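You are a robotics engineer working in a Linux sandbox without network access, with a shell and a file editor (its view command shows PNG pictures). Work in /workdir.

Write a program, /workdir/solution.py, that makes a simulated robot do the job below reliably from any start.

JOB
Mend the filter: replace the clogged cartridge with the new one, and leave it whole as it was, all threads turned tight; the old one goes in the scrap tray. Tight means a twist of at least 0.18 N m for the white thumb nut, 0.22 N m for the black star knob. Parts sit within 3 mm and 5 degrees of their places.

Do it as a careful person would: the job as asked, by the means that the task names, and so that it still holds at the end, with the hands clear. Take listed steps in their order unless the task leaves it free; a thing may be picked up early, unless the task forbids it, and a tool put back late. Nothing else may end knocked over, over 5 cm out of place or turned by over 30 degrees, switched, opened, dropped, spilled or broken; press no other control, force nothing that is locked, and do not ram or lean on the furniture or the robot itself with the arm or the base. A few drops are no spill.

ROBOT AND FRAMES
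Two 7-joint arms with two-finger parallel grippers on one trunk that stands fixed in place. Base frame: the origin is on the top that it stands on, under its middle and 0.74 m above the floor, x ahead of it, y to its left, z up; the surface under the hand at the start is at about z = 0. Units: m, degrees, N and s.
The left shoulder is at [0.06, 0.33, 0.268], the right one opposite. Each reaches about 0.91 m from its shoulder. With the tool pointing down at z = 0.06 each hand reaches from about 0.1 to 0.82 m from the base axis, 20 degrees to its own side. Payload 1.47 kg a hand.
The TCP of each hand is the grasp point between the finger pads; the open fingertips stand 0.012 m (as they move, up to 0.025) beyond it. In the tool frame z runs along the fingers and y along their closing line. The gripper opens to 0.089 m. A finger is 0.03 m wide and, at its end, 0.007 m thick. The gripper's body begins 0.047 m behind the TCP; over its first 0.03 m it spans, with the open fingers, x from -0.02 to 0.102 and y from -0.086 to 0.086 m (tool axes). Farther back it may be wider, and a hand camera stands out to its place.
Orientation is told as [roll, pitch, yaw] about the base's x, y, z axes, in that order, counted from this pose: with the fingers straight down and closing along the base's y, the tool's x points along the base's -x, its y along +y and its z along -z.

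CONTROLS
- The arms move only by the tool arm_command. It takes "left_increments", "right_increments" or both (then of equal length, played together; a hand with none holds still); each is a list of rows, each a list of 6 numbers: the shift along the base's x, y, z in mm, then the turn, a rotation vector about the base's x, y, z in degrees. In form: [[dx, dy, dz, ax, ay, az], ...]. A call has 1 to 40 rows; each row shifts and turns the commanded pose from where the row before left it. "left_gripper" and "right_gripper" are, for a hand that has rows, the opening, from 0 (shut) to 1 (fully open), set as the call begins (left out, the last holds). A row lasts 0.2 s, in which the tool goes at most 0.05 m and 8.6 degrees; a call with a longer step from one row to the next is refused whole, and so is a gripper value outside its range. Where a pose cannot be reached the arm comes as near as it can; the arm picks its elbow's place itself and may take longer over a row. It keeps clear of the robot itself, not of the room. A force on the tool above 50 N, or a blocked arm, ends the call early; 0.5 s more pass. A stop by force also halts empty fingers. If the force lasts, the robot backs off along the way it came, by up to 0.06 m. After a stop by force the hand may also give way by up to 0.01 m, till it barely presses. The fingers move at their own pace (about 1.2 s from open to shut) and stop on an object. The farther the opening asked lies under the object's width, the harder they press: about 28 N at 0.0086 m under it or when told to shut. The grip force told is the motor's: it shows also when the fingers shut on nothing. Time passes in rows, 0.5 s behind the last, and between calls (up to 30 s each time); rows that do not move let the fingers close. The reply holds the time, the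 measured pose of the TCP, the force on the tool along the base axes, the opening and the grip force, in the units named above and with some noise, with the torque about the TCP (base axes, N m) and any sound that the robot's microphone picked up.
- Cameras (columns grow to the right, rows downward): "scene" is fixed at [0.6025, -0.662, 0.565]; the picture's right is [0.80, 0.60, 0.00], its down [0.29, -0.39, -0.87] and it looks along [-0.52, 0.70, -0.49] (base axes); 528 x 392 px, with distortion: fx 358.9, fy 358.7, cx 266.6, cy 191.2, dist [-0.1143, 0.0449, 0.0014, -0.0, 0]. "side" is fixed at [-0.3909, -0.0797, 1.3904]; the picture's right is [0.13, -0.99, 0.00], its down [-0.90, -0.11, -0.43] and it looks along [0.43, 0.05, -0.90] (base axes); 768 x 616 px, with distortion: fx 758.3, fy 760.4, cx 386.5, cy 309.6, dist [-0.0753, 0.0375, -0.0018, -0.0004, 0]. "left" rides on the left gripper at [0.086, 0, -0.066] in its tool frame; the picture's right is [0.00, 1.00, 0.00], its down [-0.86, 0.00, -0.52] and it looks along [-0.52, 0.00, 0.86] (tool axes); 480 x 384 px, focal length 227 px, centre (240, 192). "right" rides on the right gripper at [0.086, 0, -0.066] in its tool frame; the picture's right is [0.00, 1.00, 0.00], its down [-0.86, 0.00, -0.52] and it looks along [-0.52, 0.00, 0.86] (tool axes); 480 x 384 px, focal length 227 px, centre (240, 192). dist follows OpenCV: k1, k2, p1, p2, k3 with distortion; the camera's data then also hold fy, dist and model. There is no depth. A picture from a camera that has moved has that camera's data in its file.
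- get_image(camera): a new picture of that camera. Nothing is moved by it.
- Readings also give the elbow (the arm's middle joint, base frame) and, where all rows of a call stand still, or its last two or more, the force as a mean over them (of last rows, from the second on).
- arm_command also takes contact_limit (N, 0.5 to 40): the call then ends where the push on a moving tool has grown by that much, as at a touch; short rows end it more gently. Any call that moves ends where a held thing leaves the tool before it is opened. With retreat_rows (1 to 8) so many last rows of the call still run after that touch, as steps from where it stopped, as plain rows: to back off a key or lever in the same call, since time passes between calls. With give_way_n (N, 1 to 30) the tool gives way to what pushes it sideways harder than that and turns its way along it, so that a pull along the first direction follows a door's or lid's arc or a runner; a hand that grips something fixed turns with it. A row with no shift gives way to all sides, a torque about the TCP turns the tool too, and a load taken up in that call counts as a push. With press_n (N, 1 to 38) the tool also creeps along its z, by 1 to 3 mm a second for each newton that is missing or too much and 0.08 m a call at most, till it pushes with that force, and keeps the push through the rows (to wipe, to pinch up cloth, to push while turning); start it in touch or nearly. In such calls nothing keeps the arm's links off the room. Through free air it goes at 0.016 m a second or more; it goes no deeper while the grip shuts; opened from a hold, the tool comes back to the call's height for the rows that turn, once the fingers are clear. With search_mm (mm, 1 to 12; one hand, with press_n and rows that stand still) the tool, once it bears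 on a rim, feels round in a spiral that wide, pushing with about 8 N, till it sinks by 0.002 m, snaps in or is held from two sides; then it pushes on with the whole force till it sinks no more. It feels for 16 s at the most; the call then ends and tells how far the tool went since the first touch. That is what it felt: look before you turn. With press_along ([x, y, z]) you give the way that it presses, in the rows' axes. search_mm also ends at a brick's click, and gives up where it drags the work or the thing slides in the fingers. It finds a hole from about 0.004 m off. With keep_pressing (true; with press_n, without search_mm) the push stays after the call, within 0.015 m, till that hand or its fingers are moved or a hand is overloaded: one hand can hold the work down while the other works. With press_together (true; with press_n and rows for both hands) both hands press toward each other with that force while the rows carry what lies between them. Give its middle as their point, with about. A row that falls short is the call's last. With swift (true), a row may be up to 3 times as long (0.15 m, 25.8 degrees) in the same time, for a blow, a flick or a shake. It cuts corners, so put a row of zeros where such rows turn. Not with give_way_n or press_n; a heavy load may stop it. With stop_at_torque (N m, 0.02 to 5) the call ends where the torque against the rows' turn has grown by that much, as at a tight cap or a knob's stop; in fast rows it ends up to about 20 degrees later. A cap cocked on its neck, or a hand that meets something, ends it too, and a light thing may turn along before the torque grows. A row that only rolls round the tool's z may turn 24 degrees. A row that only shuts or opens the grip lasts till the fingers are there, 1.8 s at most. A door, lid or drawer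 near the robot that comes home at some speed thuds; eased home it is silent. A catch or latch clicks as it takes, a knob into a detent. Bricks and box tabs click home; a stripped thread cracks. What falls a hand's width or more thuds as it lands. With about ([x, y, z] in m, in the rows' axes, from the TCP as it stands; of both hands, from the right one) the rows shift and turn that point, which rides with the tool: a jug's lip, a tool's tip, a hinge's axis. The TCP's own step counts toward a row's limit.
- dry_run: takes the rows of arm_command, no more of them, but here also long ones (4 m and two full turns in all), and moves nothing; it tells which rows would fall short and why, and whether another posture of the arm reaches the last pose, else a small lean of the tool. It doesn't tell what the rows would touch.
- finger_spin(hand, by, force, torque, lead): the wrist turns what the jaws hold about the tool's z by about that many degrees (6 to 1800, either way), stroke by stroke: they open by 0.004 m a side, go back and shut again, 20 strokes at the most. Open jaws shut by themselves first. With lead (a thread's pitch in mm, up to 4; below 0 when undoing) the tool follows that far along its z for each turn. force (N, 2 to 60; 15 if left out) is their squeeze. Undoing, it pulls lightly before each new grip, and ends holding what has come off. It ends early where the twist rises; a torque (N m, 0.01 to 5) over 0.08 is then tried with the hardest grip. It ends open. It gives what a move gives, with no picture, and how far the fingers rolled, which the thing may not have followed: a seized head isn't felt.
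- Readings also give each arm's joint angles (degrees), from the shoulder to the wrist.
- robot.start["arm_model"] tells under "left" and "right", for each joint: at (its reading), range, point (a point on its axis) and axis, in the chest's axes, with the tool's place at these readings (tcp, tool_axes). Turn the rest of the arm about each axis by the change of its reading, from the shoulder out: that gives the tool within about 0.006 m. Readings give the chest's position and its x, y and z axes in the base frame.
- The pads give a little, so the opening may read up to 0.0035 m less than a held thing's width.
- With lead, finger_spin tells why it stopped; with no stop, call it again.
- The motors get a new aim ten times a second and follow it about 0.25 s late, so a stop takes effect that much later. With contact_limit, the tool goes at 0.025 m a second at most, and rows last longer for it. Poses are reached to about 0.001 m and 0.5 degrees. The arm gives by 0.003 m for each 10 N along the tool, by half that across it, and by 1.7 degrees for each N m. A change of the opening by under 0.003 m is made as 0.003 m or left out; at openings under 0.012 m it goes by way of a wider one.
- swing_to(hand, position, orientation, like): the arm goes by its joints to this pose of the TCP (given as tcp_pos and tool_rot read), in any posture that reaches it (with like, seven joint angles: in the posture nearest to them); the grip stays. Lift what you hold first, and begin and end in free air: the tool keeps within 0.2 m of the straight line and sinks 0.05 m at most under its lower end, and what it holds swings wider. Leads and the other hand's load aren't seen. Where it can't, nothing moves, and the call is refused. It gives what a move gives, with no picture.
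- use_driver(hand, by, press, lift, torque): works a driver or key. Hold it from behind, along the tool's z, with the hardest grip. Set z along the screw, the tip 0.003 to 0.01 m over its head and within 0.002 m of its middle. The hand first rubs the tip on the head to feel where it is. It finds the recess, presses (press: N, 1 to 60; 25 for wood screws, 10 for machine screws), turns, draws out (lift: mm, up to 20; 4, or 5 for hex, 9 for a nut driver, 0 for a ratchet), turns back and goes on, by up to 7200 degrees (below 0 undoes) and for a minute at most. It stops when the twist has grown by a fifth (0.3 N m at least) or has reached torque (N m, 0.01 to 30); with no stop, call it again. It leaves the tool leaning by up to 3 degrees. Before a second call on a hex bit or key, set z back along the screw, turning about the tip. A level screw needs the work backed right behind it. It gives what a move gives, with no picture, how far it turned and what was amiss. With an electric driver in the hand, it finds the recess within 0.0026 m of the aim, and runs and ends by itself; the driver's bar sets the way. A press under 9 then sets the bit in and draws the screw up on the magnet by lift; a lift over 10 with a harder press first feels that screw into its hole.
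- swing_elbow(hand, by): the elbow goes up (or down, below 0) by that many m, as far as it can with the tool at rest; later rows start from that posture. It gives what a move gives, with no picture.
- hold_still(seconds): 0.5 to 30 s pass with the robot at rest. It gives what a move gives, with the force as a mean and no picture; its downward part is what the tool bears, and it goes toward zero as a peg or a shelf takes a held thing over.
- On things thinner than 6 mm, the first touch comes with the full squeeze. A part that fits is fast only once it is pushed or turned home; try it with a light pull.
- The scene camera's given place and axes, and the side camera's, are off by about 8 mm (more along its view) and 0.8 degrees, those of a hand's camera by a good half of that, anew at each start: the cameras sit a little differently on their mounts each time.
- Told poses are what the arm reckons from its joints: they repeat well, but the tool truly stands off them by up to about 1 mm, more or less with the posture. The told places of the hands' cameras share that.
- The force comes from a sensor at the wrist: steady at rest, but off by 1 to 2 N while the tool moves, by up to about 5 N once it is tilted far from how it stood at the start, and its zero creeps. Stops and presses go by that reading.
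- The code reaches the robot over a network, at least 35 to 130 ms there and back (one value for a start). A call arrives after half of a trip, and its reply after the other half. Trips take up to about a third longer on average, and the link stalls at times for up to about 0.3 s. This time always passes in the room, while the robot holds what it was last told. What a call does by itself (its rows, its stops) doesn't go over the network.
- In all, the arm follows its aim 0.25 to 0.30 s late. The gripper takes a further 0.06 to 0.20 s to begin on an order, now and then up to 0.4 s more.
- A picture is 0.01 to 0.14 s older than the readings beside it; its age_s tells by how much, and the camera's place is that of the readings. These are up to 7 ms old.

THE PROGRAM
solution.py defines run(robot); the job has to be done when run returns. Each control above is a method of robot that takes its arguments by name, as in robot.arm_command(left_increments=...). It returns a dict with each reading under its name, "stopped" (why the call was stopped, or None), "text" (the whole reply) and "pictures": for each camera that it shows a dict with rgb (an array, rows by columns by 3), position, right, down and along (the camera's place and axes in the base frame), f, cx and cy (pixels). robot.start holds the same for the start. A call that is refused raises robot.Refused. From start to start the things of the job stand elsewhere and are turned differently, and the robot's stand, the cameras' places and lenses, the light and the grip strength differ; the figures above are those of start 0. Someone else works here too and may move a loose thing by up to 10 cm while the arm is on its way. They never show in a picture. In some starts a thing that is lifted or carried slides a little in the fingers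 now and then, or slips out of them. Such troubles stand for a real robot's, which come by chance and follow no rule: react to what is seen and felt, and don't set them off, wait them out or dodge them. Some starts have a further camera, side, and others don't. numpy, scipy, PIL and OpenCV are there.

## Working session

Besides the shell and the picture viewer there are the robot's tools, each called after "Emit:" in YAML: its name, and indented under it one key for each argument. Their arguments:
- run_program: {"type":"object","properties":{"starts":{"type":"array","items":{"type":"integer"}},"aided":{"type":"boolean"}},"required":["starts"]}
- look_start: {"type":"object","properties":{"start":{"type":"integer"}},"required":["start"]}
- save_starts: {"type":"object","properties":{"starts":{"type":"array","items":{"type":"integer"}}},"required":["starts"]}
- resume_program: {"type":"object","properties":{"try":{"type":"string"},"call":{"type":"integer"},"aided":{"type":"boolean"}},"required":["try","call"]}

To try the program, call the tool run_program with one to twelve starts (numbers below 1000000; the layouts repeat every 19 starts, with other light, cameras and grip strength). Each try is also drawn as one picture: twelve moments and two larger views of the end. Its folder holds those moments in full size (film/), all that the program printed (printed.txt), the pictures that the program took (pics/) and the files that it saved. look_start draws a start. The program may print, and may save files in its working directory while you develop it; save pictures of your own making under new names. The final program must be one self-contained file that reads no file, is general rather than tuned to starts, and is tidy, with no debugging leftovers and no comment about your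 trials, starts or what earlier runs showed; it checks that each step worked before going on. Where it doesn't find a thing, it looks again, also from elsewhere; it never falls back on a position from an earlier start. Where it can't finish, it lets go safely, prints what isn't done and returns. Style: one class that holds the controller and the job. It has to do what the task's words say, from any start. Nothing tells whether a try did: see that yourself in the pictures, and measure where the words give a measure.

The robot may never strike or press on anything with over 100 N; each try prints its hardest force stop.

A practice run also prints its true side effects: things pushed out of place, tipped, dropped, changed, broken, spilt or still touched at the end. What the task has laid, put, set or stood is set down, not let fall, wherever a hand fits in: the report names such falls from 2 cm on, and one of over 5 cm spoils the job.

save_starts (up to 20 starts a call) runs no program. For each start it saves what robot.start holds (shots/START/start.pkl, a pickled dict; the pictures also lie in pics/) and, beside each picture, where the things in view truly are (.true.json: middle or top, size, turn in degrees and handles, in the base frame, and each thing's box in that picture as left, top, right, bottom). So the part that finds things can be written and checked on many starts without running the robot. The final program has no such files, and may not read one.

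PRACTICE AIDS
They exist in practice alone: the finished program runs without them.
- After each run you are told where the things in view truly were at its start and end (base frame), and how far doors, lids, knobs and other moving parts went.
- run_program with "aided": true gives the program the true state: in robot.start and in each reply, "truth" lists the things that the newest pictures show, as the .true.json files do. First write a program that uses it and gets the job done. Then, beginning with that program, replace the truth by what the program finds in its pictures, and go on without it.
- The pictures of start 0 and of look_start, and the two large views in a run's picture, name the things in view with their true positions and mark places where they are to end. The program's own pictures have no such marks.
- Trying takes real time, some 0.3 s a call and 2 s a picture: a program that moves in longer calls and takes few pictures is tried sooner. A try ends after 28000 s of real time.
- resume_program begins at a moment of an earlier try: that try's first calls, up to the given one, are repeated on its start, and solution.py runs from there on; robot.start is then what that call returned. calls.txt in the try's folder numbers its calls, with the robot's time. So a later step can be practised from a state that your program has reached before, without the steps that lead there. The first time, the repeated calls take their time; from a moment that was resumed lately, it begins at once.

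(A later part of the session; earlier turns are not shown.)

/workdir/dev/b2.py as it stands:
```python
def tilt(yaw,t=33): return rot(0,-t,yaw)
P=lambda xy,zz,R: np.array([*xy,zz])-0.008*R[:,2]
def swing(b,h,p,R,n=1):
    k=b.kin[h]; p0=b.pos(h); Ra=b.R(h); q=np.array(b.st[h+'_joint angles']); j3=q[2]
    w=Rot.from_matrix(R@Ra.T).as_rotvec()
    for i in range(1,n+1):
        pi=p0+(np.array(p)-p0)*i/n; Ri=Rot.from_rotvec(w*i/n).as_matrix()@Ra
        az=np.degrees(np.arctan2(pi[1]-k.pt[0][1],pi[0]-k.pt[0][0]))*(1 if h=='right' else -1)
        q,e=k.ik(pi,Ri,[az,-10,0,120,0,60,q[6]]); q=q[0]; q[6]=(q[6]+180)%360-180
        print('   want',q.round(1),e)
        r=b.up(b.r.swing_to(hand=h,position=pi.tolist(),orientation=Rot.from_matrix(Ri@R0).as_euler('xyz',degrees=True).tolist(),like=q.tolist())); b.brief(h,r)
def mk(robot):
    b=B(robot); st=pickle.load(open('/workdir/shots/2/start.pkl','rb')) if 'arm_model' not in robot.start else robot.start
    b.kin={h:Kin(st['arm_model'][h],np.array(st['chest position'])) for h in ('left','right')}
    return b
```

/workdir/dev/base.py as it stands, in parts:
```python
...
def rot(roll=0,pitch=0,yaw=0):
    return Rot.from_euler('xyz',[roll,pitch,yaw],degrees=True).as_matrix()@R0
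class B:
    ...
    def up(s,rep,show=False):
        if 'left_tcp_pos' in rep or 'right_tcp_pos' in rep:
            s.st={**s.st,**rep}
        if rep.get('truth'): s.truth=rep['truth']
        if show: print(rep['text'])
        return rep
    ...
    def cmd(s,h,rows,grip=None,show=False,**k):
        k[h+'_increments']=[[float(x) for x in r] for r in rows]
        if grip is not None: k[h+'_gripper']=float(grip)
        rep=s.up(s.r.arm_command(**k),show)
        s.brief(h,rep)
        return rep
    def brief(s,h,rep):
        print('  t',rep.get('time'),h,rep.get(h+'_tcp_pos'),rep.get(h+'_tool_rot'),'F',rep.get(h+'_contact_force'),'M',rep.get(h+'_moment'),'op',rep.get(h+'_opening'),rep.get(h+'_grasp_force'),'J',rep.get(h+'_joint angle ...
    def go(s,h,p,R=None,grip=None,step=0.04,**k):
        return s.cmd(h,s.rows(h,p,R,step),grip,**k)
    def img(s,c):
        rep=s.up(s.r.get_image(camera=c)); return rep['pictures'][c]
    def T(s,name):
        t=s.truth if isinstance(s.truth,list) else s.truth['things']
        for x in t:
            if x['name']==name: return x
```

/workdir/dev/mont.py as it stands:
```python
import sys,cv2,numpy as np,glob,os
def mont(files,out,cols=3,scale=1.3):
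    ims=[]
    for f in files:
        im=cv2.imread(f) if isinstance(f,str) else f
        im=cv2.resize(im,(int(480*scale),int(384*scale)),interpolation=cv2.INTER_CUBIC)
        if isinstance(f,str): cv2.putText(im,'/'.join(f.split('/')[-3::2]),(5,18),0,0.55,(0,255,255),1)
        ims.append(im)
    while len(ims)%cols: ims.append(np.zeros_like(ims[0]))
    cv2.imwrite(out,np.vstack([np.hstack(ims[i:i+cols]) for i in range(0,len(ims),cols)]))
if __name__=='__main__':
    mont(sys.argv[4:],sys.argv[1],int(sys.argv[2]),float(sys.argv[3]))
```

```bash
cd /workdir; cat runs/012_start2/printed.txt | sed 's/J \[[^]]*\]//' | cut -c1-200 | head -32 ; tail -1 runs/012_start2/calls.txt;  python3 dev/mont.py v/a.png 4 0.8 $(ls runs/012_start2/pics/*.png | tail -12)
```

```text
  t 541.6 right [0.2159, -0.0265, 0.1561] [-0.3, -32.8, -39.8] F [0.4, 0.3, -0.8] M [-0.05, 0.03, -0.03] op 0.054 28.4  stop None
  t 544.0 right [0.2166, -0.0276, 0.1166] [0.5, -33.0, -40.3] F [0.4, 0.5, -0.9] M [-0.07, 0.03, -0.03] op 0.054 28.3  stop None
offset [0, 0]
  t 545.0 right [0.2167, -0.0273, 0.1166] [-0.3, -32.8, -39.9] F [0.7, 0.5, -0.6] M [-0.07, 0.07, -0.05] op 0.054 27.5  stop None
  t 547.2 right [0.2166, -0.0266, 0.0856] [0.0, -33.2, -40.0] F [0.2, 0.4, 0.4] M [-0.03, 0.06, -0.04] op 0.054 28.2  stop stopped in row 1 (right hand): the force on the tool changed by as much as wa
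{'name': 'cartridge', 'centre': [0.22, -0.03, 0.064], 'size': [0.056, 0.056, 0.06], 'yaw': -145.0, 'tilt': 0, 'foot_top_z': [0.034, 0.094]}
  t 548.2 right [0.2166, -0.0277, 0.1163] [-0.1, -33.2, -40.0] F [0.4, 0.3, -1.1] M [-0.06, 0.02, -0.03] op 0.054 28.2  stop None
offset [0.002, 0]
  t 549.0 right [0.2194, -0.0265, 0.1173] [-0.1, -33.1, -40.0] F [0.5, 0.4, -0.9] M [-0.06, 0.04, -0.04] op 0.054 27.6  stop None
  t 551.1 right [0.2184, -0.0279, 0.0927] [0.0, -32.4, -40.1] F [-0.8, 0.3, 0.0] M [-0.07, 0.08, -0.04] op 0.054 28.3  stop stopped in row 2 (right hand): the force on the tool changed by as much as w
{'name': 'cartridge', 'centre': [0.222, -0.03, 0.071], 'size': [0.056, 0.056, 0.06], 'yaw': -145.0, 'tilt': 1, 'foot_top_z': [0.041, 0.102]}
  t 552.0 right [0.219, -0.0268, 0.1163] [0.3, -33.2, -39.8] F [0.5, 0.1, -0.7] M [-0.02, 0.04, -0.02] op 0.054 27.5  stop None
offset [0.004, 0]
  t 552.8 right [0.2209, -0.0269, 0.1161] [-0.3, -33.4, -40.0] F [0.2, 0.4, -0.9] M [-0.07, 0.01, -0.03] op 0.054 27.8  stop None
  t 554.8 right [0.2197, -0.0271, 0.0941] [-0.5, -32.4, -39.8] F [-1.5, 0.2, 0.2] M [-0.08, 0.16, -0.06] op 0.054 27.6  stop stopped in row 1 (right hand): the force on the tool changed by as much as 
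{'name': 'cartridge', 'centre': [0.223, -0.03, 0.072], 'size': [0.056, 0.056, 0.06], 'yaw': -145.0, 'tilt': 1, 'foot_top_z': [0.042, 0.103]}
  t 555.7 right [0.2217, -0.0273, 0.1166] [0.7, -33.4, -40.4] F [0.6, 0.3, -0.6] M [-0.05, 0.03, -0.04] op 0.054 27.7  stop None
offset [0.006, 0]
  t 556.6 right [0.2226, -0.0271, 0.1166] [-0.1, -33.4, -39.9] F [0.4, 0.5, -0.8] M [-0.08, 0.03, -0.05] op 0.054 27.9  stop None
  t 558.4 right [0.2229, -0.0269, 0.0975] [-0.4, -32.9, -39.7] F [0.4, 0.1, 0.6] M [-0.06, 0.07, -0.03] op 0.054 28.0  stop stopped in row 1 (right hand): the force on the tool changed by as much as w
{'name': 'cartridge', 'centre': [0.226, -0.03, 0.076], 'size': [0.056, 0.056, 0.06], 'yaw': -145.0, 'tilt': 1, 'foot_top_z': [0.046, 0.106]}
  t 559.3 right [0.2225, -0.0276, 0.1165] [0.3, -33.2, -40.1] F [0.4, 0.3, -0.5] M [-0.03, 0.06, -0.02] op 0.054 27.9  stop None
offset [0, 0]
  t 560.2 right [0.2167, -0.0264, 0.1164] [0.0, -32.7, -39.9] F [0.4, 0.6, -0.8] M [-0.08, 0.03, -0.04] op 0.054 27.6  stop None
  t 562.5 right [0.2169, -0.0276, 0.0857] [0.0, -32.8, -40.0] F [0.3, 0.4, 0.3] M [-0.08, 0.02, -0.05] op 0.054 27.7  stop stopped in row 1 (right hand): the force on the tool changed by as much as wa
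{'name': 'cartridge', 'centre': [0.221, -0.03, 0.064], 'size': [0.056, 0.056, 0.06], 'yaw': -145.0, 'tilt': 0, 'foot_top_z': [0.034, 0.095]}
  t 564.1 right [0.2169, -0.0275, 0.0856] [0.0, -32.8, -40.0] F [0.5, 0.4, -0.3] M [-0.05, 0.04, -0.04] op 0.0888 0.0  stop None
  t 565.7 right [0.2167, -0.0271, 0.247] [-0.1, -33.2, -40.1] F [0.8, 0.6, -0.2] M [-0.08, 0.09, -0.07] op 0.0888 0.1  stop None
{'name': 'cartridge', 'centre': [0.221, -0.03, 0.064], 'size': [0.056, 0.056, 0.06], 'yaw': -145.0, 'tilt': 0, 'foot_top_z': [0.034, 0.094]}
   want [  68.8  -61.6    0.   162.2    0.    79.4 -111.2] [2.62923299e-16]
  t 567.9 right [0.1301, -0.1487, 0.2197] [0.1, 0.0, 0.1] F [0.4, 0.8, -0.1] M [-0.13, 0.06, 0.01] op 0.0888 0.1  stop None
  t 569.3 right [0.1301, -0.1489, 0.0804] [-0.2, 0.1, 0.1] F [0.3, 0.4, 0.2] M [-0.05, 0.06, 0.01] op 0.0528 0.1  stop None
171 576.8 s get_image
```

View /workdir/v/a.png

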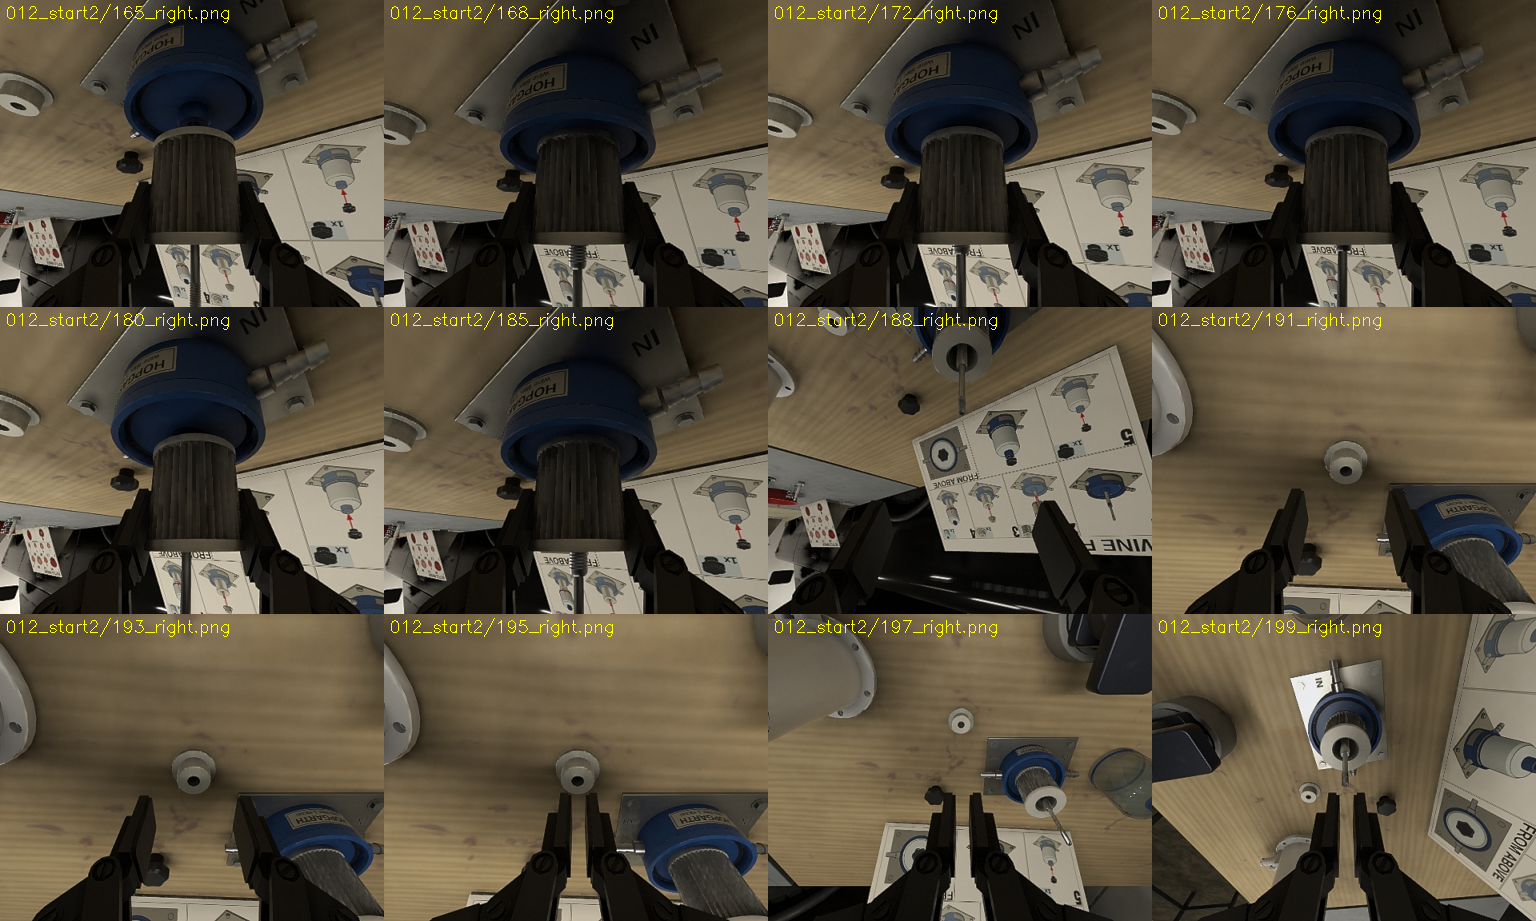

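```bash
cd /workdir; sed -n 160,171p runs/012_start2/calls.txt; cat > dev/e2.py <<'EOF'
def run(robot):
    b=mk(robot)
    h='right'
    c=np.array([0.22,-0.03])
    n=np.array([0.13,-0.149])
    b.go(h,[*n,0.15],rot(),grip=0.6)
    r=b.up(robot.swing_to(hand=h,position=[*n,0.08],orientation=[0,0,0],like=[107.8, -68.2, -55.6, 177.7, -55.0, 69.2, -73.9])); b.brief(h,r)
    b.go(h,[*n,0.033],rot(),contact_limit=4); b.img(h)
    b.cmd(h,[[0]*6],grip=0.1); b.img(h)
    b.go(h,[*n,0.22],rot()); b.img(h); print(b.T('white thumb nut'))
    R=rot(0,0,-100)
    swing(b,h,[*c,0.21],R); b.img(h); print(b.T('white thumb nut'))
    for off in ([0,0],[0.001,0],[0.002,0],[0.003,0],[0,0.002],[0,0.004],[0,-0.002],[0,0]):
        print('offset',off)
        b.go(h,[*(c+off),0.198],R)
        b.go(h,[*(c+off),0.12],R,contact_limit=4); b.img(h); print(b.T('white thumb nut'))
        if off!=[0,0] or not hasattr(b,'x'): b.go(h,[*(c+off),0.198],R)
        b.x=1
EOF
cat dev/base.py dev/kin.py dev/b2.py dev/e2.py > solution.py
```

```text
160 565.8 s get_image
161 567.9 s swing_to
162 569.3 s arm_command
163 569.5 s get_image
164 570.3 s arm_command
165 570.4 s get_image
166 571.9 s arm_command
167 572.0 s get_image
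168 573.5 s arm_command
169 573.6 s get_image
170 576.7 s swing_to
171 576.8 s get_image
```

Emit:
resume_program:
  try: "012_start2"
  call: 169
  aided: true

```text
start 2: the program ran to its end; ended at 623 s after 41 calls; force stops 1, the hardest at 50 N; side effects: filter nut is still touched; picture: runs/013_start2/film.png
truly, at the start (base frame, m): cartridge middle [0.238, -0.319, 0.03], turned 156.0 degrees; clear filter bell middle [0.22, -0.03, 0.091], turned -90.0 degrees; white thumb nut middle [0.22, -0.03, 0.104], turned -90.0 degrees; black star knob middle [0.22, -0.03, 0.161], turned -90.0 degrees; clogged cartridge middle [0.22, -0.03, 0.064], turned -90.0 degrees; filter scrap top [0.24, 0.305, 0.004], turned -90.0 degrees; leaflet middle [0.47, -0.115, 0.133], turned -94.0 degrees; scrap tray middle [0.24, 0.305, 0.015], turned -90.0 degrees
truly, at the end (base frame, m): cartridge middle [0.221, -0.03, 0.064], turned -145.0 degrees; clear filter bell middle [0.221, 0.13, 0.057], turned -90.0 degrees; white thumb nut middle [0.22, -0.03, 0.109], turned 159.0 degrees; black star knob middle [0.27, -0.199, 0.014], turned 90.0 degrees; clogged cartridge middle [0.24, 0.305, 0.034], turned -95.0 degrees; filter scrap top [0.24, 0.305, 0.004], turned -90.0 degrees; leaflet middle [0.47, -0.115, 0.133], turned -94.0 degrees; scrap tray middle [0.24, 0.305, 0.015], turned -90.0 degrees
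119]}
  t 608.9 right [0.2194, -0.0288, 0.1972] [0.3, 0.2, -100.2] F [0.5, 0.4, -0.2] M [-0.07, 0.1, 0.01] op 0.0096 0.2 J [57.4, -23.5, 4.5, 145.1, 1.8, 58.1, -19.2] stop None
offset [0, 0.004]
  t 609.8 right [0.2208, -0.0248, 0.1987] [-0.2, -0.4, -100.2] F [0.4, 0.5, 0.0] M [-0.07, 0.06, 0.02] op 0.0096 0.1 J [57.4, -22.2, 4.4, 143.7, 2.1, 58.9, -19.3] stop None
  t 613.0 right [0.2201, -0.0259, 0.1444] [-0.2, 0.0, -99.7] F [-0.1, -0.1, 1.2] M [-0.09, 0.04, 0.01] op 0.0096 0.1 J [57.1, -17.5, 5.0, 149.5, 2.3, 48.1, -20.0] stop stopped in row 2 (right hand): the force on the tool changed by as much as was asked; the commanded pose now lies on the row's line, as far along as the tool got
{'name': 'white thumb nut', 'centre': [0.22, -0.03, 0.109], 'size': [0.04, 0.04, 0.02], 'yaw': 159.0, 'tilt': 0, 'foot_top_z': [0.099, 0.119]}
  t 614.1 right [0.2201, -0.0261, 0.1976] [0.2, -0.2, -100.2] F [0.4, 0.3, -0.1] M [-0.05, 0.05, 0.0] op 0.0096 0.0 J [56.7, -22.7, 5.3, 144.3, 2.1, 58.4, -19.3] stop None
offset [0, -0.002]
  t 615.0 right [0.2201, -0.0316, 0.1983] [0.2, 0.3, -100.2] F [0.5, 0.2, 0.1] M [-0.03, 0.07, 0.01] op 0.0096 0.1 J [56.6, -24.2, 4.9, 145.5, 2.3, 58.3, -19.9] stop None
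  t 618.1 right [0.2203, -0.0321, 0.1445] [-0.3, 0.2, -99.7] F [0.1, -0.4, 1.2] M [-0.07, 0.08, 0.0] op 0.0096 0.0 J [56.3, -18.9, 5.2, 150.7, 2.7, 48.1, -20.8] stop stopped in row 2 (right hand): the force on the tool changed by as much as was asked; the commanded pose now lies on the row's line, as far along as the tool got
{'name': 'white thumb nut', 'centre': [0.22, -0.03, 0.109], 'size': [0.04, 0.04, 0.02], 'yaw': 159.0, 'tilt': 0, 'foot_top_z': [0.099, 0.119]}
  t 619.3 right [0.2198, -0.0324, 0.198] [0.1, 0.1, -100.3] F [0.7, 0.3, 0.3] M [-0.04, 0.1, 0.01] op 0.0096 0.0 J [56.0, -24.2, 5.5, 145.5, 2.5, 58.5, -20.1] stop None
offset [0, 0]
  t 620.2 right [0.2201, -0.0294, 0.1978] [0.1, -0.5, -99.7] F [0.3, 0.3, 0.0] M [-0.03, 0.06, 0.01] op 0.0096 0.1 J [56.0, -23.0, 5.7, 144.4, 2.3, 58.9, -20.2] stop None
  t 623.3 right [0.2202, -0.0299, 0.1441] [0.0, -0.1, -99.9] F [0.0, -0.5, 1.6] M [-0.08, 0.08, 0.02] op 0.0096 0.3 J [55.6, -18.4, 6.3, 150.2, 2.6, 48.2, -20.2] stop stopped in row 2 (right hand): the force on the tool changed by as much as was asked; the commanded pose now lies on the row's line, as far along as the tool got
{'name': 'white thumb nut', 'centre': [0.22, -0.03, 0.109], 'size': [0.04, 0.04, 0.02], 'yaw': 159.0, 'tilt': 0, 'foot_top_z': [0.099, 0.119]}
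```

```bash
cd /workdir; cat runs/013_start2/printed.txt | sed 's/J \[[^]]*\]//' | cut -c1-170 | head -42 ; tail -1 runs/013_start2/calls.txt
```

```text
  t 575.1 right [0.1295, -0.1493, 0.1496] [-0.1, -0.1, 0.0] F [0.2, 0.5, 0.1] M [-0.07, 0.04, 0.0] op 0.0528 0.1  stop None
  t 577.4 right [0.1301, -0.1491, 0.0803] [-0.1, 0.0, -0.3] F [0.4, 0.4, 0.4] M [-0.06, 0.06, 0.01] op 0.0528 0.1  stop None
  t 579.9 right [0.1307, -0.1486, 0.0326] [0.0, 0.0, 0.2] F [0.6, 0.5, 0.3] M [-0.08, 0.1, 0.01] op 0.0528 0.0  stop None
  t 581.5 right [0.1297, -0.1485, 0.0326] [0.0, 0.0, 0.2] F [0.6, 0.4, 0.1] M [-0.06, 0.09, 0.01] op 0.0279 28.1  stop None
  t 583.2 right [0.1306, -0.1498, 0.2199] [0.0, -0.1, 0.2] F [0.6, 0.5, -0.2] M [-0.06, 0.1, 0.01] op 0.0279 27.6  stop None
{'name': 'white thumb nut', 'centre': [0.131, -0.149, 0.197], 'size': [0.04, 0.04, 0.02], 'yaw': -92.0, 'tilt': 0, 'foot_top_z': [0.187, 0.207]}
   want [ 61.9 -24.3   0.  143.6   0.   60.7 -18.1] [6.96468346e-16]
  t 585.4 right [0.22, -0.0293, 0.2094] [0.1, 0.0, -99.9] F [0.2, 0.3, -0.4] M [-0.03, 0.05, 0.01] op 0.0279 27.7  stop None
{'name': 'white thumb nut', 'centre': [0.221, -0.03, 0.188], 'size': [0.04, 0.04, 0.02], 'yaw': 168.0, 'tilt': 0, 'foot_top_z': [0.178, 0.198]}
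offset [0, 0]
  t 586.5 right [0.2201, -0.031, 0.1987] [0.0, 0.0, -99.9] F [0.3, 0.1, 0.0] M [-0.03, 0.06, 0.01] op 0.0279 27.8  stop None
  t 590.1 right [0.2198, -0.0296, 0.1319] [0.0, -0.1, -99.9] F [0.3, 0.5, 1.1] M [-0.06, 0.08, -0.02] op 0.0279 27.5  stop stopped in row 2 (right hand): the force on the
{'name': 'white thumb nut', 'centre': [0.22, -0.03, 0.109], 'size': [0.04, 0.04, 0.02], 'yaw': 168.0, 'tilt': 0, 'foot_top_z': [0.099, 0.119]}
  t 591.3 right [0.2191, -0.0334, 0.1395] [-0.2, -0.7, -100.2] F [0.5, 0.0, 1.0] M [-0.07, 0.03, 0.02] op 0.0279 28.2  stop stopped in row 2 (right hand): the force on th
offset [0.001, 0]
  t 592.4 right [0.2206, -0.0309, 0.1958] [-0.1, 0.0, -100.3] F [0.3, 0.0, -0.2] M [0.01, 0.07, 0.01] op 0.0096 0.1  stop stopped in row 2 (right hand): the held thing le
  t 595.5 right [0.2211, -0.0304, 0.1443] [-0.1, -0.1, -100.2] F [0.0, -0.3, 1.2] M [-0.08, 0.05, 0.0] op 0.0096 0.1  stop stopped in row 2 (right hand): the force on the
{'name': 'white thumb nut', 'centre': [0.22, -0.03, 0.109], 'size': [0.04, 0.04, 0.02], 'yaw': 159.0, 'tilt': 0, 'foot_top_z': [0.099, 0.119]}
  t 596.6 right [0.2207, -0.03, 0.1983] [0.0, 0.2, -99.7] F [0.7, 0.5, 0.3] M [-0.07, 0.1, 0.0] op 0.0096 0.1  stop None
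offset [0.002, 0]
  t 597.5 right [0.2216, -0.0301, 0.1979] [0.0, 0.1, -100.2] F [0.4, 0.2, 0.1] M [-0.03, 0.07, 0.01] op 0.0096 0.1  stop None
  t 599.2 right [0.2222, -0.0296, 0.182] [0.0, 0.2, -100.2] F [0.2, 0.6, 1.0] M [-0.05, 0.06, 0.0] op 0.0096 0.1  stop stopped in row 1 (right hand): the force on the too
{'name': 'white thumb nut', 'centre': [0.22, -0.03, 0.109], 'size': [0.04, 0.04, 0.02], 'yaw': 159.0, 'tilt': 0, 'foot_top_z': [0.099, 0.119]}
  t 600.3 right [0.2219, -0.0301, 0.1981] [0.0, -0.3, -100.2] F [0.3, 0.2, 0.0] M [-0.03, 0.05, 0.01] op 0.0096 0.1  stop None
offset [0.003, 0]
  t 601.1 right [0.2231, -0.0303, 0.1979] [-0.1, -0.4, -99.7] F [0.3, 0.3, 0.1] M [-0.05, 0.06, 0.0] op 0.0096 0.1  stop None
  t 602.7 right [0.2231, -0.0299, 0.1829] [-0.1, 0.1, -99.7] F [0.0, -0.1, 0.2] M [-0.02, 0.03, 0.01] op 0.01 0.2  stop stopped in row 1 (right hand): the force on the to
{'name': 'white thumb nut', 'centre': [0.22, -0.03, 0.109], 'size': [0.04, 0.04, 0.02], 'yaw': 159.0, 'tilt': 0, 'foot_top_z': [0.099, 0.119]}
  t 603.7 right [0.223, -0.0304, 0.1976] [-0.1, 0.1, -100.3] F [0.4, 0.4, -0.1] M [-0.06, 0.06, 0.0] op 0.0096 0.0  stop None
offset [0, 0.002]
  t 604.5 right [0.2201, -0.0278, 0.1987] [0.4, 0.1, -99.8] F [0.4, 0.2, -0.1] M [-0.02, 0.05, 0.0] op 0.0096 0.1  stop None
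  t 607.7 right [0.22, -0.0278, 0.1444] [-0.1, -0.2, -99.7] F [0.4, -0.1, 1.1] M [-0.07, 0.05, 0.01] op 0.0096 0.1  stop stopped in row 2 (right hand): the force on the t
{'name': 'white thumb nut', 'centre': [0.22, -0.03, 0.109], 'size': [0.04, 0.04, 0.02], 'yaw': 159.0, 'tilt': 0, 'foot_top_z': [0.099, 0.119]}
  t 608.9 right [0.2194, -0.0288, 0.1972] [0.3, 0.2, -100.2] F [0.5, 0.4, -0.2] M [-0.07, 0.1, 0.01] op 0.0096 0.2  stop None
offset [0, 0.004]
  t 609.8 right [0.2208, -0.0248, 0.1987] [-0.2, -0.4, -100.2] F [0.4, 0.5, 0.0] M [-0.07, 0.06, 0.02] op 0.0096 0.1  stop None
  t 613.0 right [0.2201, -0.0259, 0.1444] [-0.2, 0.0, -99.7] F [-0.1, -0.1, 1.2] M [-0.09, 0.04, 0.01] op 0.0096 0.1  stop stopped in row 2 (right hand): the force on the
{'name': 'white thumb nut', 'centre': [0.22, -0.03, 0.109], 'size': [0.04, 0.04, 0.02], 'yaw': 159.0, 'tilt': 0, 'foot_top_z': [0.099, 0.119]}
  t 614.1 right [0.2201, -0.0261, 0.1976] [0.2, -0.2, -100.2] F [0.4, 0.3, -0.1] M [-0.05, 0.05, 0.0] op 0.0096 0.0  stop None
offset [0, -0.002]
  t 615.0 right [0.2201, -0.0316, 0.1983] [0.2, 0.3, -100.2] F [0.5, 0.2, 0.1] M [-0.03, 0.07, 0.01] op 0.0096 0.1  stop None
  t 618.1 right [0.2203, -0.0321, 0.1445] [-0.3, 0.2, -99.7] F [0.1, -0.4, 1.2] M [-0.07, 0.08, 0.0] op 0.0096 0.0  stop stopped in row 2 (right hand): the force on the t
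210 623.4 s get_image
```

```bash
cd /workdir; sed -n 178,183p runs/013_start2/calls.txt; cat > dev/e2.py <<'EOF'
def run(robot):
    b=mk(robot)
    h='right'
    c=np.array([0.22,-0.03])
    for i in range(5):
        r=b.up(robot.finger_spin(hand=h,by=1800,lead=1.0,force=20,torque=0.26))
        b.brief(h,r); print({k:v for k,v in r.items() if not k.startswith(('left','right','chest','text','truth'))})
        b.img(h)
        print(b.T('white thumb nut'))
        if r['stopped']: break
    b.cmd(h,[[0]*6]*3)
    b.cmd(h,[[0]*6],grip=0)
    b.cmd(h,[[0]*6]*3)
    for i in range(8):
        b.cmd(h,[[0,0,0,0,0,-0.5]]*2+[[0]*6]*2); b.img(h); print(b.T('white thumb nut')['yaw'])
        if abs(b.st['right_moment'][2])>0.4: break
EOF
cat dev/base.py dev/kin.py dev/b2.py dev/e2.py > solution.py
```

```text
178 585.4 s swing_to
179 585.5 s get_image
180 586.5 s arm_command
181 590.1 s arm_command
182 590.3 s get_image
183 591.3 s arm_command
```

Emit:
resume_program:
  try: "013_start2"
  call: 182
  aided: true

```text
start 2: the program ran to its end; ended at 759 s after 25 calls; force stops 0; side effects: filter nut is still touched; picture: runs/014_start2/film.png
truly, at the start (base frame, m): cartridge middle [0.238, -0.319, 0.03], turned 156.0 degrees; clear filter bell middle [0.22, -0.03, 0.091], turned -90.0 degrees; white thumb nut middle [0.22, -0.03, 0.104], turned -90.0 degrees; black star knob middle [0.22, -0.03, 0.161], turned -90.0 degrees; clogged cartridge middle [0.22, -0.03, 0.064], turned -90.0 degrees; filter scrap top [0.24, 0.305, 0.004], turned -90.0 degrees; leaflet middle [0.47, -0.115, 0.133], turned -94.0 degrees; scrap tray middle [0.24, 0.305, 0.015], turned -90.0 degrees
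truly, at the end (base frame, m): cartridge middle [0.221, -0.03, 0.064], turned -145.0 degrees; clear filter bell middle [0.221, 0.13, 0.057], turned -90.0 degrees; white thumb nut middle [0.22, -0.03, 0.104], turned 156.0 degrees; black star knob middle [0.27, -0.199, 0.014], turned 90.0 degrees; clogged cartridge middle [0.24, 0.305, 0.034], turned -95.0 degrees; filter scrap top [0.24, 0.305, 0.004], turned -90.0 degrees; leaflet middle [0.47, -0.115, 0.133], turned -94.0 degrees; scrap tray middle [0.24, 0.305, 0.015], turned -90.0 degrees
2.0, 'tilt': 0, 'foot_top_z': [0.094, 0.114]}
  t 742.0 right [0.2197, -0.0304, 0.1265] [0.2, 0.3, 117.6] F [0.6, 0.1, 0.4] M [-0.02, 0.11, 0.01] op 0.0424 0.0 J [16.4, -22.4, 46.1, 150.7, 21.6, 47.7, 107.6] stop the twist at the wrist rose to the torque asked for
{'stopped': 'the twist at the wrist rose to the torque asked for', 'time': 742.0, 'fingers rolled': 139.0, 'strokes': 3, 'pictures': {}}
{'name': 'white thumb nut', 'centre': [0.22, -0.03, 0.104], 'size': [0.04, 0.04, 0.02], 'yaw': 162.0, 'tilt': 0, 'foot_top_z': [0.094, 0.114]}
  t 743.4 right [0.2197, -0.0304, 0.1265] [0.2, 0.3, 117.6] F [0.7, 0.1, 0.5] M [-0.02, 0.11, 0.01] op 0.0424 0.1 J [16.4, -22.4, 46.1, 150.7, 21.6, 47.7, 107.6] stop None
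  t 744.8 right [0.2197, -0.0304, 0.1265] [0.2, 0.3, 117.6] F [0.7, 0.2, 0.7] M [-0.02, 0.11, 0.01] op 0.0268 27.9 J [16.4, -22.5, 46.1, 150.7, 21.6, 47.7, 107.6] stop None
  t 746.1 right [0.2197, -0.0304, 0.1265] [0.2, 0.3, 117.6] F [0.6, 0.1, 0.6] M [-0.01, 0.09, 0.02] op 0.0268 28.3 J [16.4, -22.5, 46.1, 150.7, 21.6, 47.7, 107.6] stop None
  t 747.6 right [0.2197, -0.0304, 0.1265] [0.2, 0.3, 116.8] F [0.0, -0.7, 1.4] M [-0.09, 0.1, 0.25] op 0.0268 27.6 J [16.2, -22.5, 46.2, 150.7, 21.7, 47.8, 108.3] stop None
162.0
  t 749.2 right [0.2197, -0.0304, 0.1265] [0.3, 0.3, 115.9] F [2.3, 1.8, 0.4] M [0.0, 0.32, 0.04] op 0.0268 28.0 J [16.1, -22.5, 46.4, 150.7, 21.9, 47.8, 109.1] stop None
161.0
  t 750.8 right [0.2197, -0.0304, 0.1265] [0.3, 0.3, 115.0] F [-0.5, -2.5, 3.3] M [0.13, -0.05, 0.13] op 0.0268 28.0 J [15.9, -22.6, 46.5, 150.7, 22.0, 47.8, 109.9] stop None
160.0
  t 752.3 right [0.2198, -0.0305, 0.1264] [0.3, 0.3, 113.9] F [-0.9, -2.8, 3.7] M [0.06, -0.11, 0.19] op 0.0272 27.6 J [15.7, -22.6, 46.7, 150.7, 22.1, 47.9, 110.9] stop None
159.0
  t 753.9 right [0.2198, -0.0305, 0.1264] [0.3, 0.3, 113.0] F [-0.7, -2.4, 3.2] M [0.11, -0.1, 0.17] op 0.0272 27.6 J [15.6, -22.7, 46.8, 150.7, 22.2, 47.9, 111.6] stop None
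159.0
  t 755.5 right [0.2198, -0.0305, 0.1264] [0.3, 0.3, 112.0] F [2.3, 1.9, 0.3] M [-0.03, 0.34, 0.12] op 0.0272 28.0 J [15.4, -22.8, 47.0, 150.7, 22.4, 48.0, 112.6] stop None
158.0
  t 757.0 right [0.2198, -0.0305, 0.1264] [0.4, 0.3, 111.2] F [-1.0, -3.0, 3.8] M [0.01, -0.15, 0.23] op 0.0272 28.1 J [15.2, -22.8, 47.2, 150.6, 22.5, 48.1, 113.3] stop None
157.0
  t 758.7 right [0.2198, -0.0306, 0.1264] [0.3, 0.2, 110.0] F [1.7, 1.6, 0.3] M [-0.11, 0.32, 0.19] op 0.0272 28.1 J [15.0, -22.9, 47.3, 150.6, 22.7, 48.1, 114.3] stop None
156.0
```

```bash
cd /workdir; cat runs/014_start2/printed.txt | sed 's/J \[[^]]*\]//' | cut -c1-270 | head -12 ; tail -1 runs/014_start2/calls.txt
```

```text
  t 654.7 right [0.2198, -0.0296, 0.1287] [-0.6, -0.3, 39.9] F [0.5, 0.4, 0.1] M [-0.07, 0.08, 0.01] op 0.042 0.0  stop None
{'stopped': None, 'time': 654.7, 'fingers rolled': 1120.0, 'strokes': 7, 'pictures': {}}
{'name': 'white thumb nut', 'centre': [0.22, -0.03, 0.107], 'size': [0.04, 0.04, 0.02], 'yaw': 128.0, 'tilt': 0, 'foot_top_z': [0.097, 0.117]}
  t 716.3 right [0.2192, -0.0306, 0.1269] [0.0, 0.4, 39.9] F [0.6, 0.1, 0.2] M [-0.03, 0.11, 0.0] op 0.042 0.2  stop None
{'stopped': None, 'time': 716.3, 'fingers rolled': 900.0, 'strokes': 6, 'pictures': {}}
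{'name': 'white thumb nut', 'centre': [0.22, -0.03, 0.104], 'size': [0.04, 0.04, 0.02], 'yaw': -52.0, 'tilt': 0, 'foot_top_z': [0.094, 0.114]}
  t 742.0 right [0.2197, -0.0304, 0.1265] [0.2, 0.3, 117.6] F [0.6, 0.1, 0.4] M [-0.02, 0.11, 0.01] op 0.0424 0.0  stop the twist at the wrist rose to the torque asked for
{'stopped': 'the twist at the wrist rose to the torque asked for', 'time': 742.0, 'fingers rolled': 139.0, 'strokes': 3, 'pictures': {}}
{'name': 'white thumb nut', 'centre': [0.22, -0.03, 0.104], 'size': [0.04, 0.04, 0.02], 'yaw': 162.0, 'tilt': 0, 'foot_top_z': [0.094, 0.114]}
  t 743.4 right [0.2197, -0.0304, 0.1265] [0.2, 0.3, 117.6] F [0.7, 0.1, 0.5] M [-0.02, 0.11, 0.01] op 0.0424 0.1  stop None
  t 744.8 right [0.2197, -0.0304, 0.1265] [0.2, 0.3, 117.6] F [0.7, 0.2, 0.7] M [-0.02, 0.11, 0.01] op 0.0268 27.9  stop None
  t 746.1 right [0.2197, -0.0304, 0.1265] [0.2, 0.3, 117.6] F [0.6, 0.1, 0.6] M [-0.01, 0.09, 0.02] op 0.0268 28.3  stop None
207 758.8 s get_image
```

```bash
cd /workdir; cat > dev/e2.py <<'EOF'
def run(robot):
    b=mk(robot)
    h='right'
    def cmd(rows,**k):
        r=b.up(robot.arm_command(right_increments=rows,**k)); return r
    for i in range(30):
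        r=cmd([[0,0,0,0,0,-1.5]]*4)
        ms=[r['right_moment'][2]]+[b.up(robot.hold_still(seconds=0.5))['right_moment'][2] for _ in range(3)]
        b.img(h)
        print(b.st['right_tool_rot'][2],b.T('white thumb nut')['yaw'],ms,b.st['right_mean force'],b.st['right_opening'],r['stopped'],[k for k in r if 'sound' in k or 'heard' in k])
EOF
cat dev/base.py dev/kin.py dev/b2.py dev/e2.py > solution.py
```

```text
(no output)
```

Emit:
resume_program:
  try: "014_start2"
  call: 207
  aided: true

```text
start 2: the program ran to its end; ended at 908 s after 150 calls; force stops 0; side effects: filter nut is still touched; picture: runs/015_start2/film.png
truly, at the start (base frame, m): cartridge middle [0.238, -0.319, 0.03], turned 156.0 degrees; clear filter bell middle [0.22, -0.03, 0.091], turned -90.0 degrees; white thumb nut middle [0.22, -0.03, 0.104], turned -90.0 degrees; black star knob middle [0.22, -0.03, 0.161], turned -90.0 degrees; clogged cartridge middle [0.22, -0.03, 0.064], turned -90.0 degrees; filter scrap top [0.24, 0.305, 0.004], turned -90.0 degrees; leaflet middle [0.47, -0.115, 0.133], turned -94.0 degrees; scrap tray middle [0.24, 0.305, 0.015], turned -90.0 degrees
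truly, at the end (base frame, m): cartridge middle [0.221, -0.03, 0.064], turned -145.0 degrees; clear filter bell middle [0.221, 0.13, 0.057], turned -90.0 degrees; white thumb nut middle [0.22, -0.03, 0.104], turned 145.0 degrees; black star knob middle [0.27, -0.199, 0.014], turned 90.0 degrees; clogged cartridge middle [0.24, 0.305, 0.034], turned -95.0 degrees; filter scrap top [0.24, 0.305, 0.004], turned -90.0 degrees; leaflet middle [0.47, -0.115, 0.133], turned -94.0 degrees; scrap tray middle [0.24, 0.305, 0.015], turned -90.0 degrees
103.7 151.0 [0.33, 0.35, 0.1, 0.21] [0.59, -0.27, 1.2] 0.0272 None []
98.0 146.0 [0.47, 0.2, 0.32, 0.17] [0.7, 0.37, 0.91] 0.0272 None []
92.0 146.0 [0.41, 0.18, 0.08, 0.11] [0.61, -0.18, 0.86] 0.0276 None []
85.8 146.0 [0.26, 0.23, 0.15, -0.05] [1.63, 3.51, 0.42] 0.0279 None []
79.8 146.0 [0.25, 0.0, 0.08, -0.11] [0.77, 0.16, 0.86] 0.0276 None []
73.6 146.0 [0.21, 0.07, 0.07, 0.04] [0.88, 0.24, 1.08] 0.0272 None []
68.1 146.0 [0.42, 0.29, -0.05, 0.29] [1.04, -0.01, 0.72] 0.0272 None []
61.9 145.0 [0.39, 0.33, 0.13, 0.32] [1.4, 0.34, 0.42] 0.0276 None []
55.8 145.0 [0.27, 0.25, 0.16, -0.07] [-0.06, -0.84, 0.12] 0.0279 None []
49.6 145.0 [0.2, -0.01, -0.03, 0.1] [0.92, 0.17, 0.15] 0.0279 None []
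43.4 145.0 [0.11, 0.08, 0.04, -0.02] [0.53, -0.07, 0.22] 0.0272 None []
38.2 145.0 [0.33, 0.38, 0.33, -0.05] [-2.07, 0.97, 0.07] 0.0272 None []
32.2 144.0 [0.38, 0.29, 0.14, 0.12] [1.15, -0.27, 0.14] 0.0276 None []
26.1 144.0 [0.25, 0.3, 0.08, 0.03] [0.37, -0.2, 0.33] 0.0279 None []
20.1 144.0 [0.15, 0.08, 0.15, 0.07] [-0.1, -0.56, 0.46] 0.0279 None []
13.6 144.0 [0.12, 0.01, -0.02, 0.01] [-2.28, 0.52, 0.06] 0.0276 None []
12.4 144.0 [0.12, 0.06, 0.02, -0.11] [0.17, -0.51, 3.22] 0.0272 None []
12.4 144.0 [-0.06, -0.11, 0.06, 0.0] [0.26, -0.33, 3.36] 0.0272 None []
12.4 144.0 [-0.05, 0.08, 0.03, -0.02] [0.33, -0.19, 3.4] 0.0272 None []
12.4 145.0 [-0.12, -0.04, 0.04, -0.02] [0.35, -0.09, 3.42] 0.0272 None []
12.4 145.0 [0.07, 0.09, 0.03, 0.01] [0.36, 0.02, 3.38] 0.0272 None []
12.4 145.0 [0.0, -0.06, -0.17, -0.11] [0.51, 0.11, 3.22] 0.0272 None []
12.4 145.0 [-0.09, -0.07, 0.05, -0.12] [0.41, 0.16, 3.11] 0.0272 None []
12.4 145.0 [0.11, 0.11, -0.19, -0.01] [0.42, 0.24, 3.01] 0.0272 None []
12.4 145.0 [-0.16, -0.1, -0.07, -0.15] [0.38, 0.28, 2.9] 0.0272 None []
12.4 145.0 [0.0, 0.02, -0.01, 0.02] [0.32, 0.23, 2.85] 0.0272 None []
12.4 145.0 [-0.13, -0.1, -0.1, 0.0] [0.41, 0.27, 2.73] 0.0272 None []
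12.4 145.0 [0.04, -0.03, -0.06, -0.01] [0.67, 0.1, 2.63] 0.0272 None []
12.4 145.0 [0.03, 0.03, -0.04, 0.08] [0.8, 0.13, 2.5] 0.0272 None []
12.4 145.0 [-0.02, -0.08, -0.11, -0.07] [0.74, 0.26, 2.32] 0.0272 None []
```

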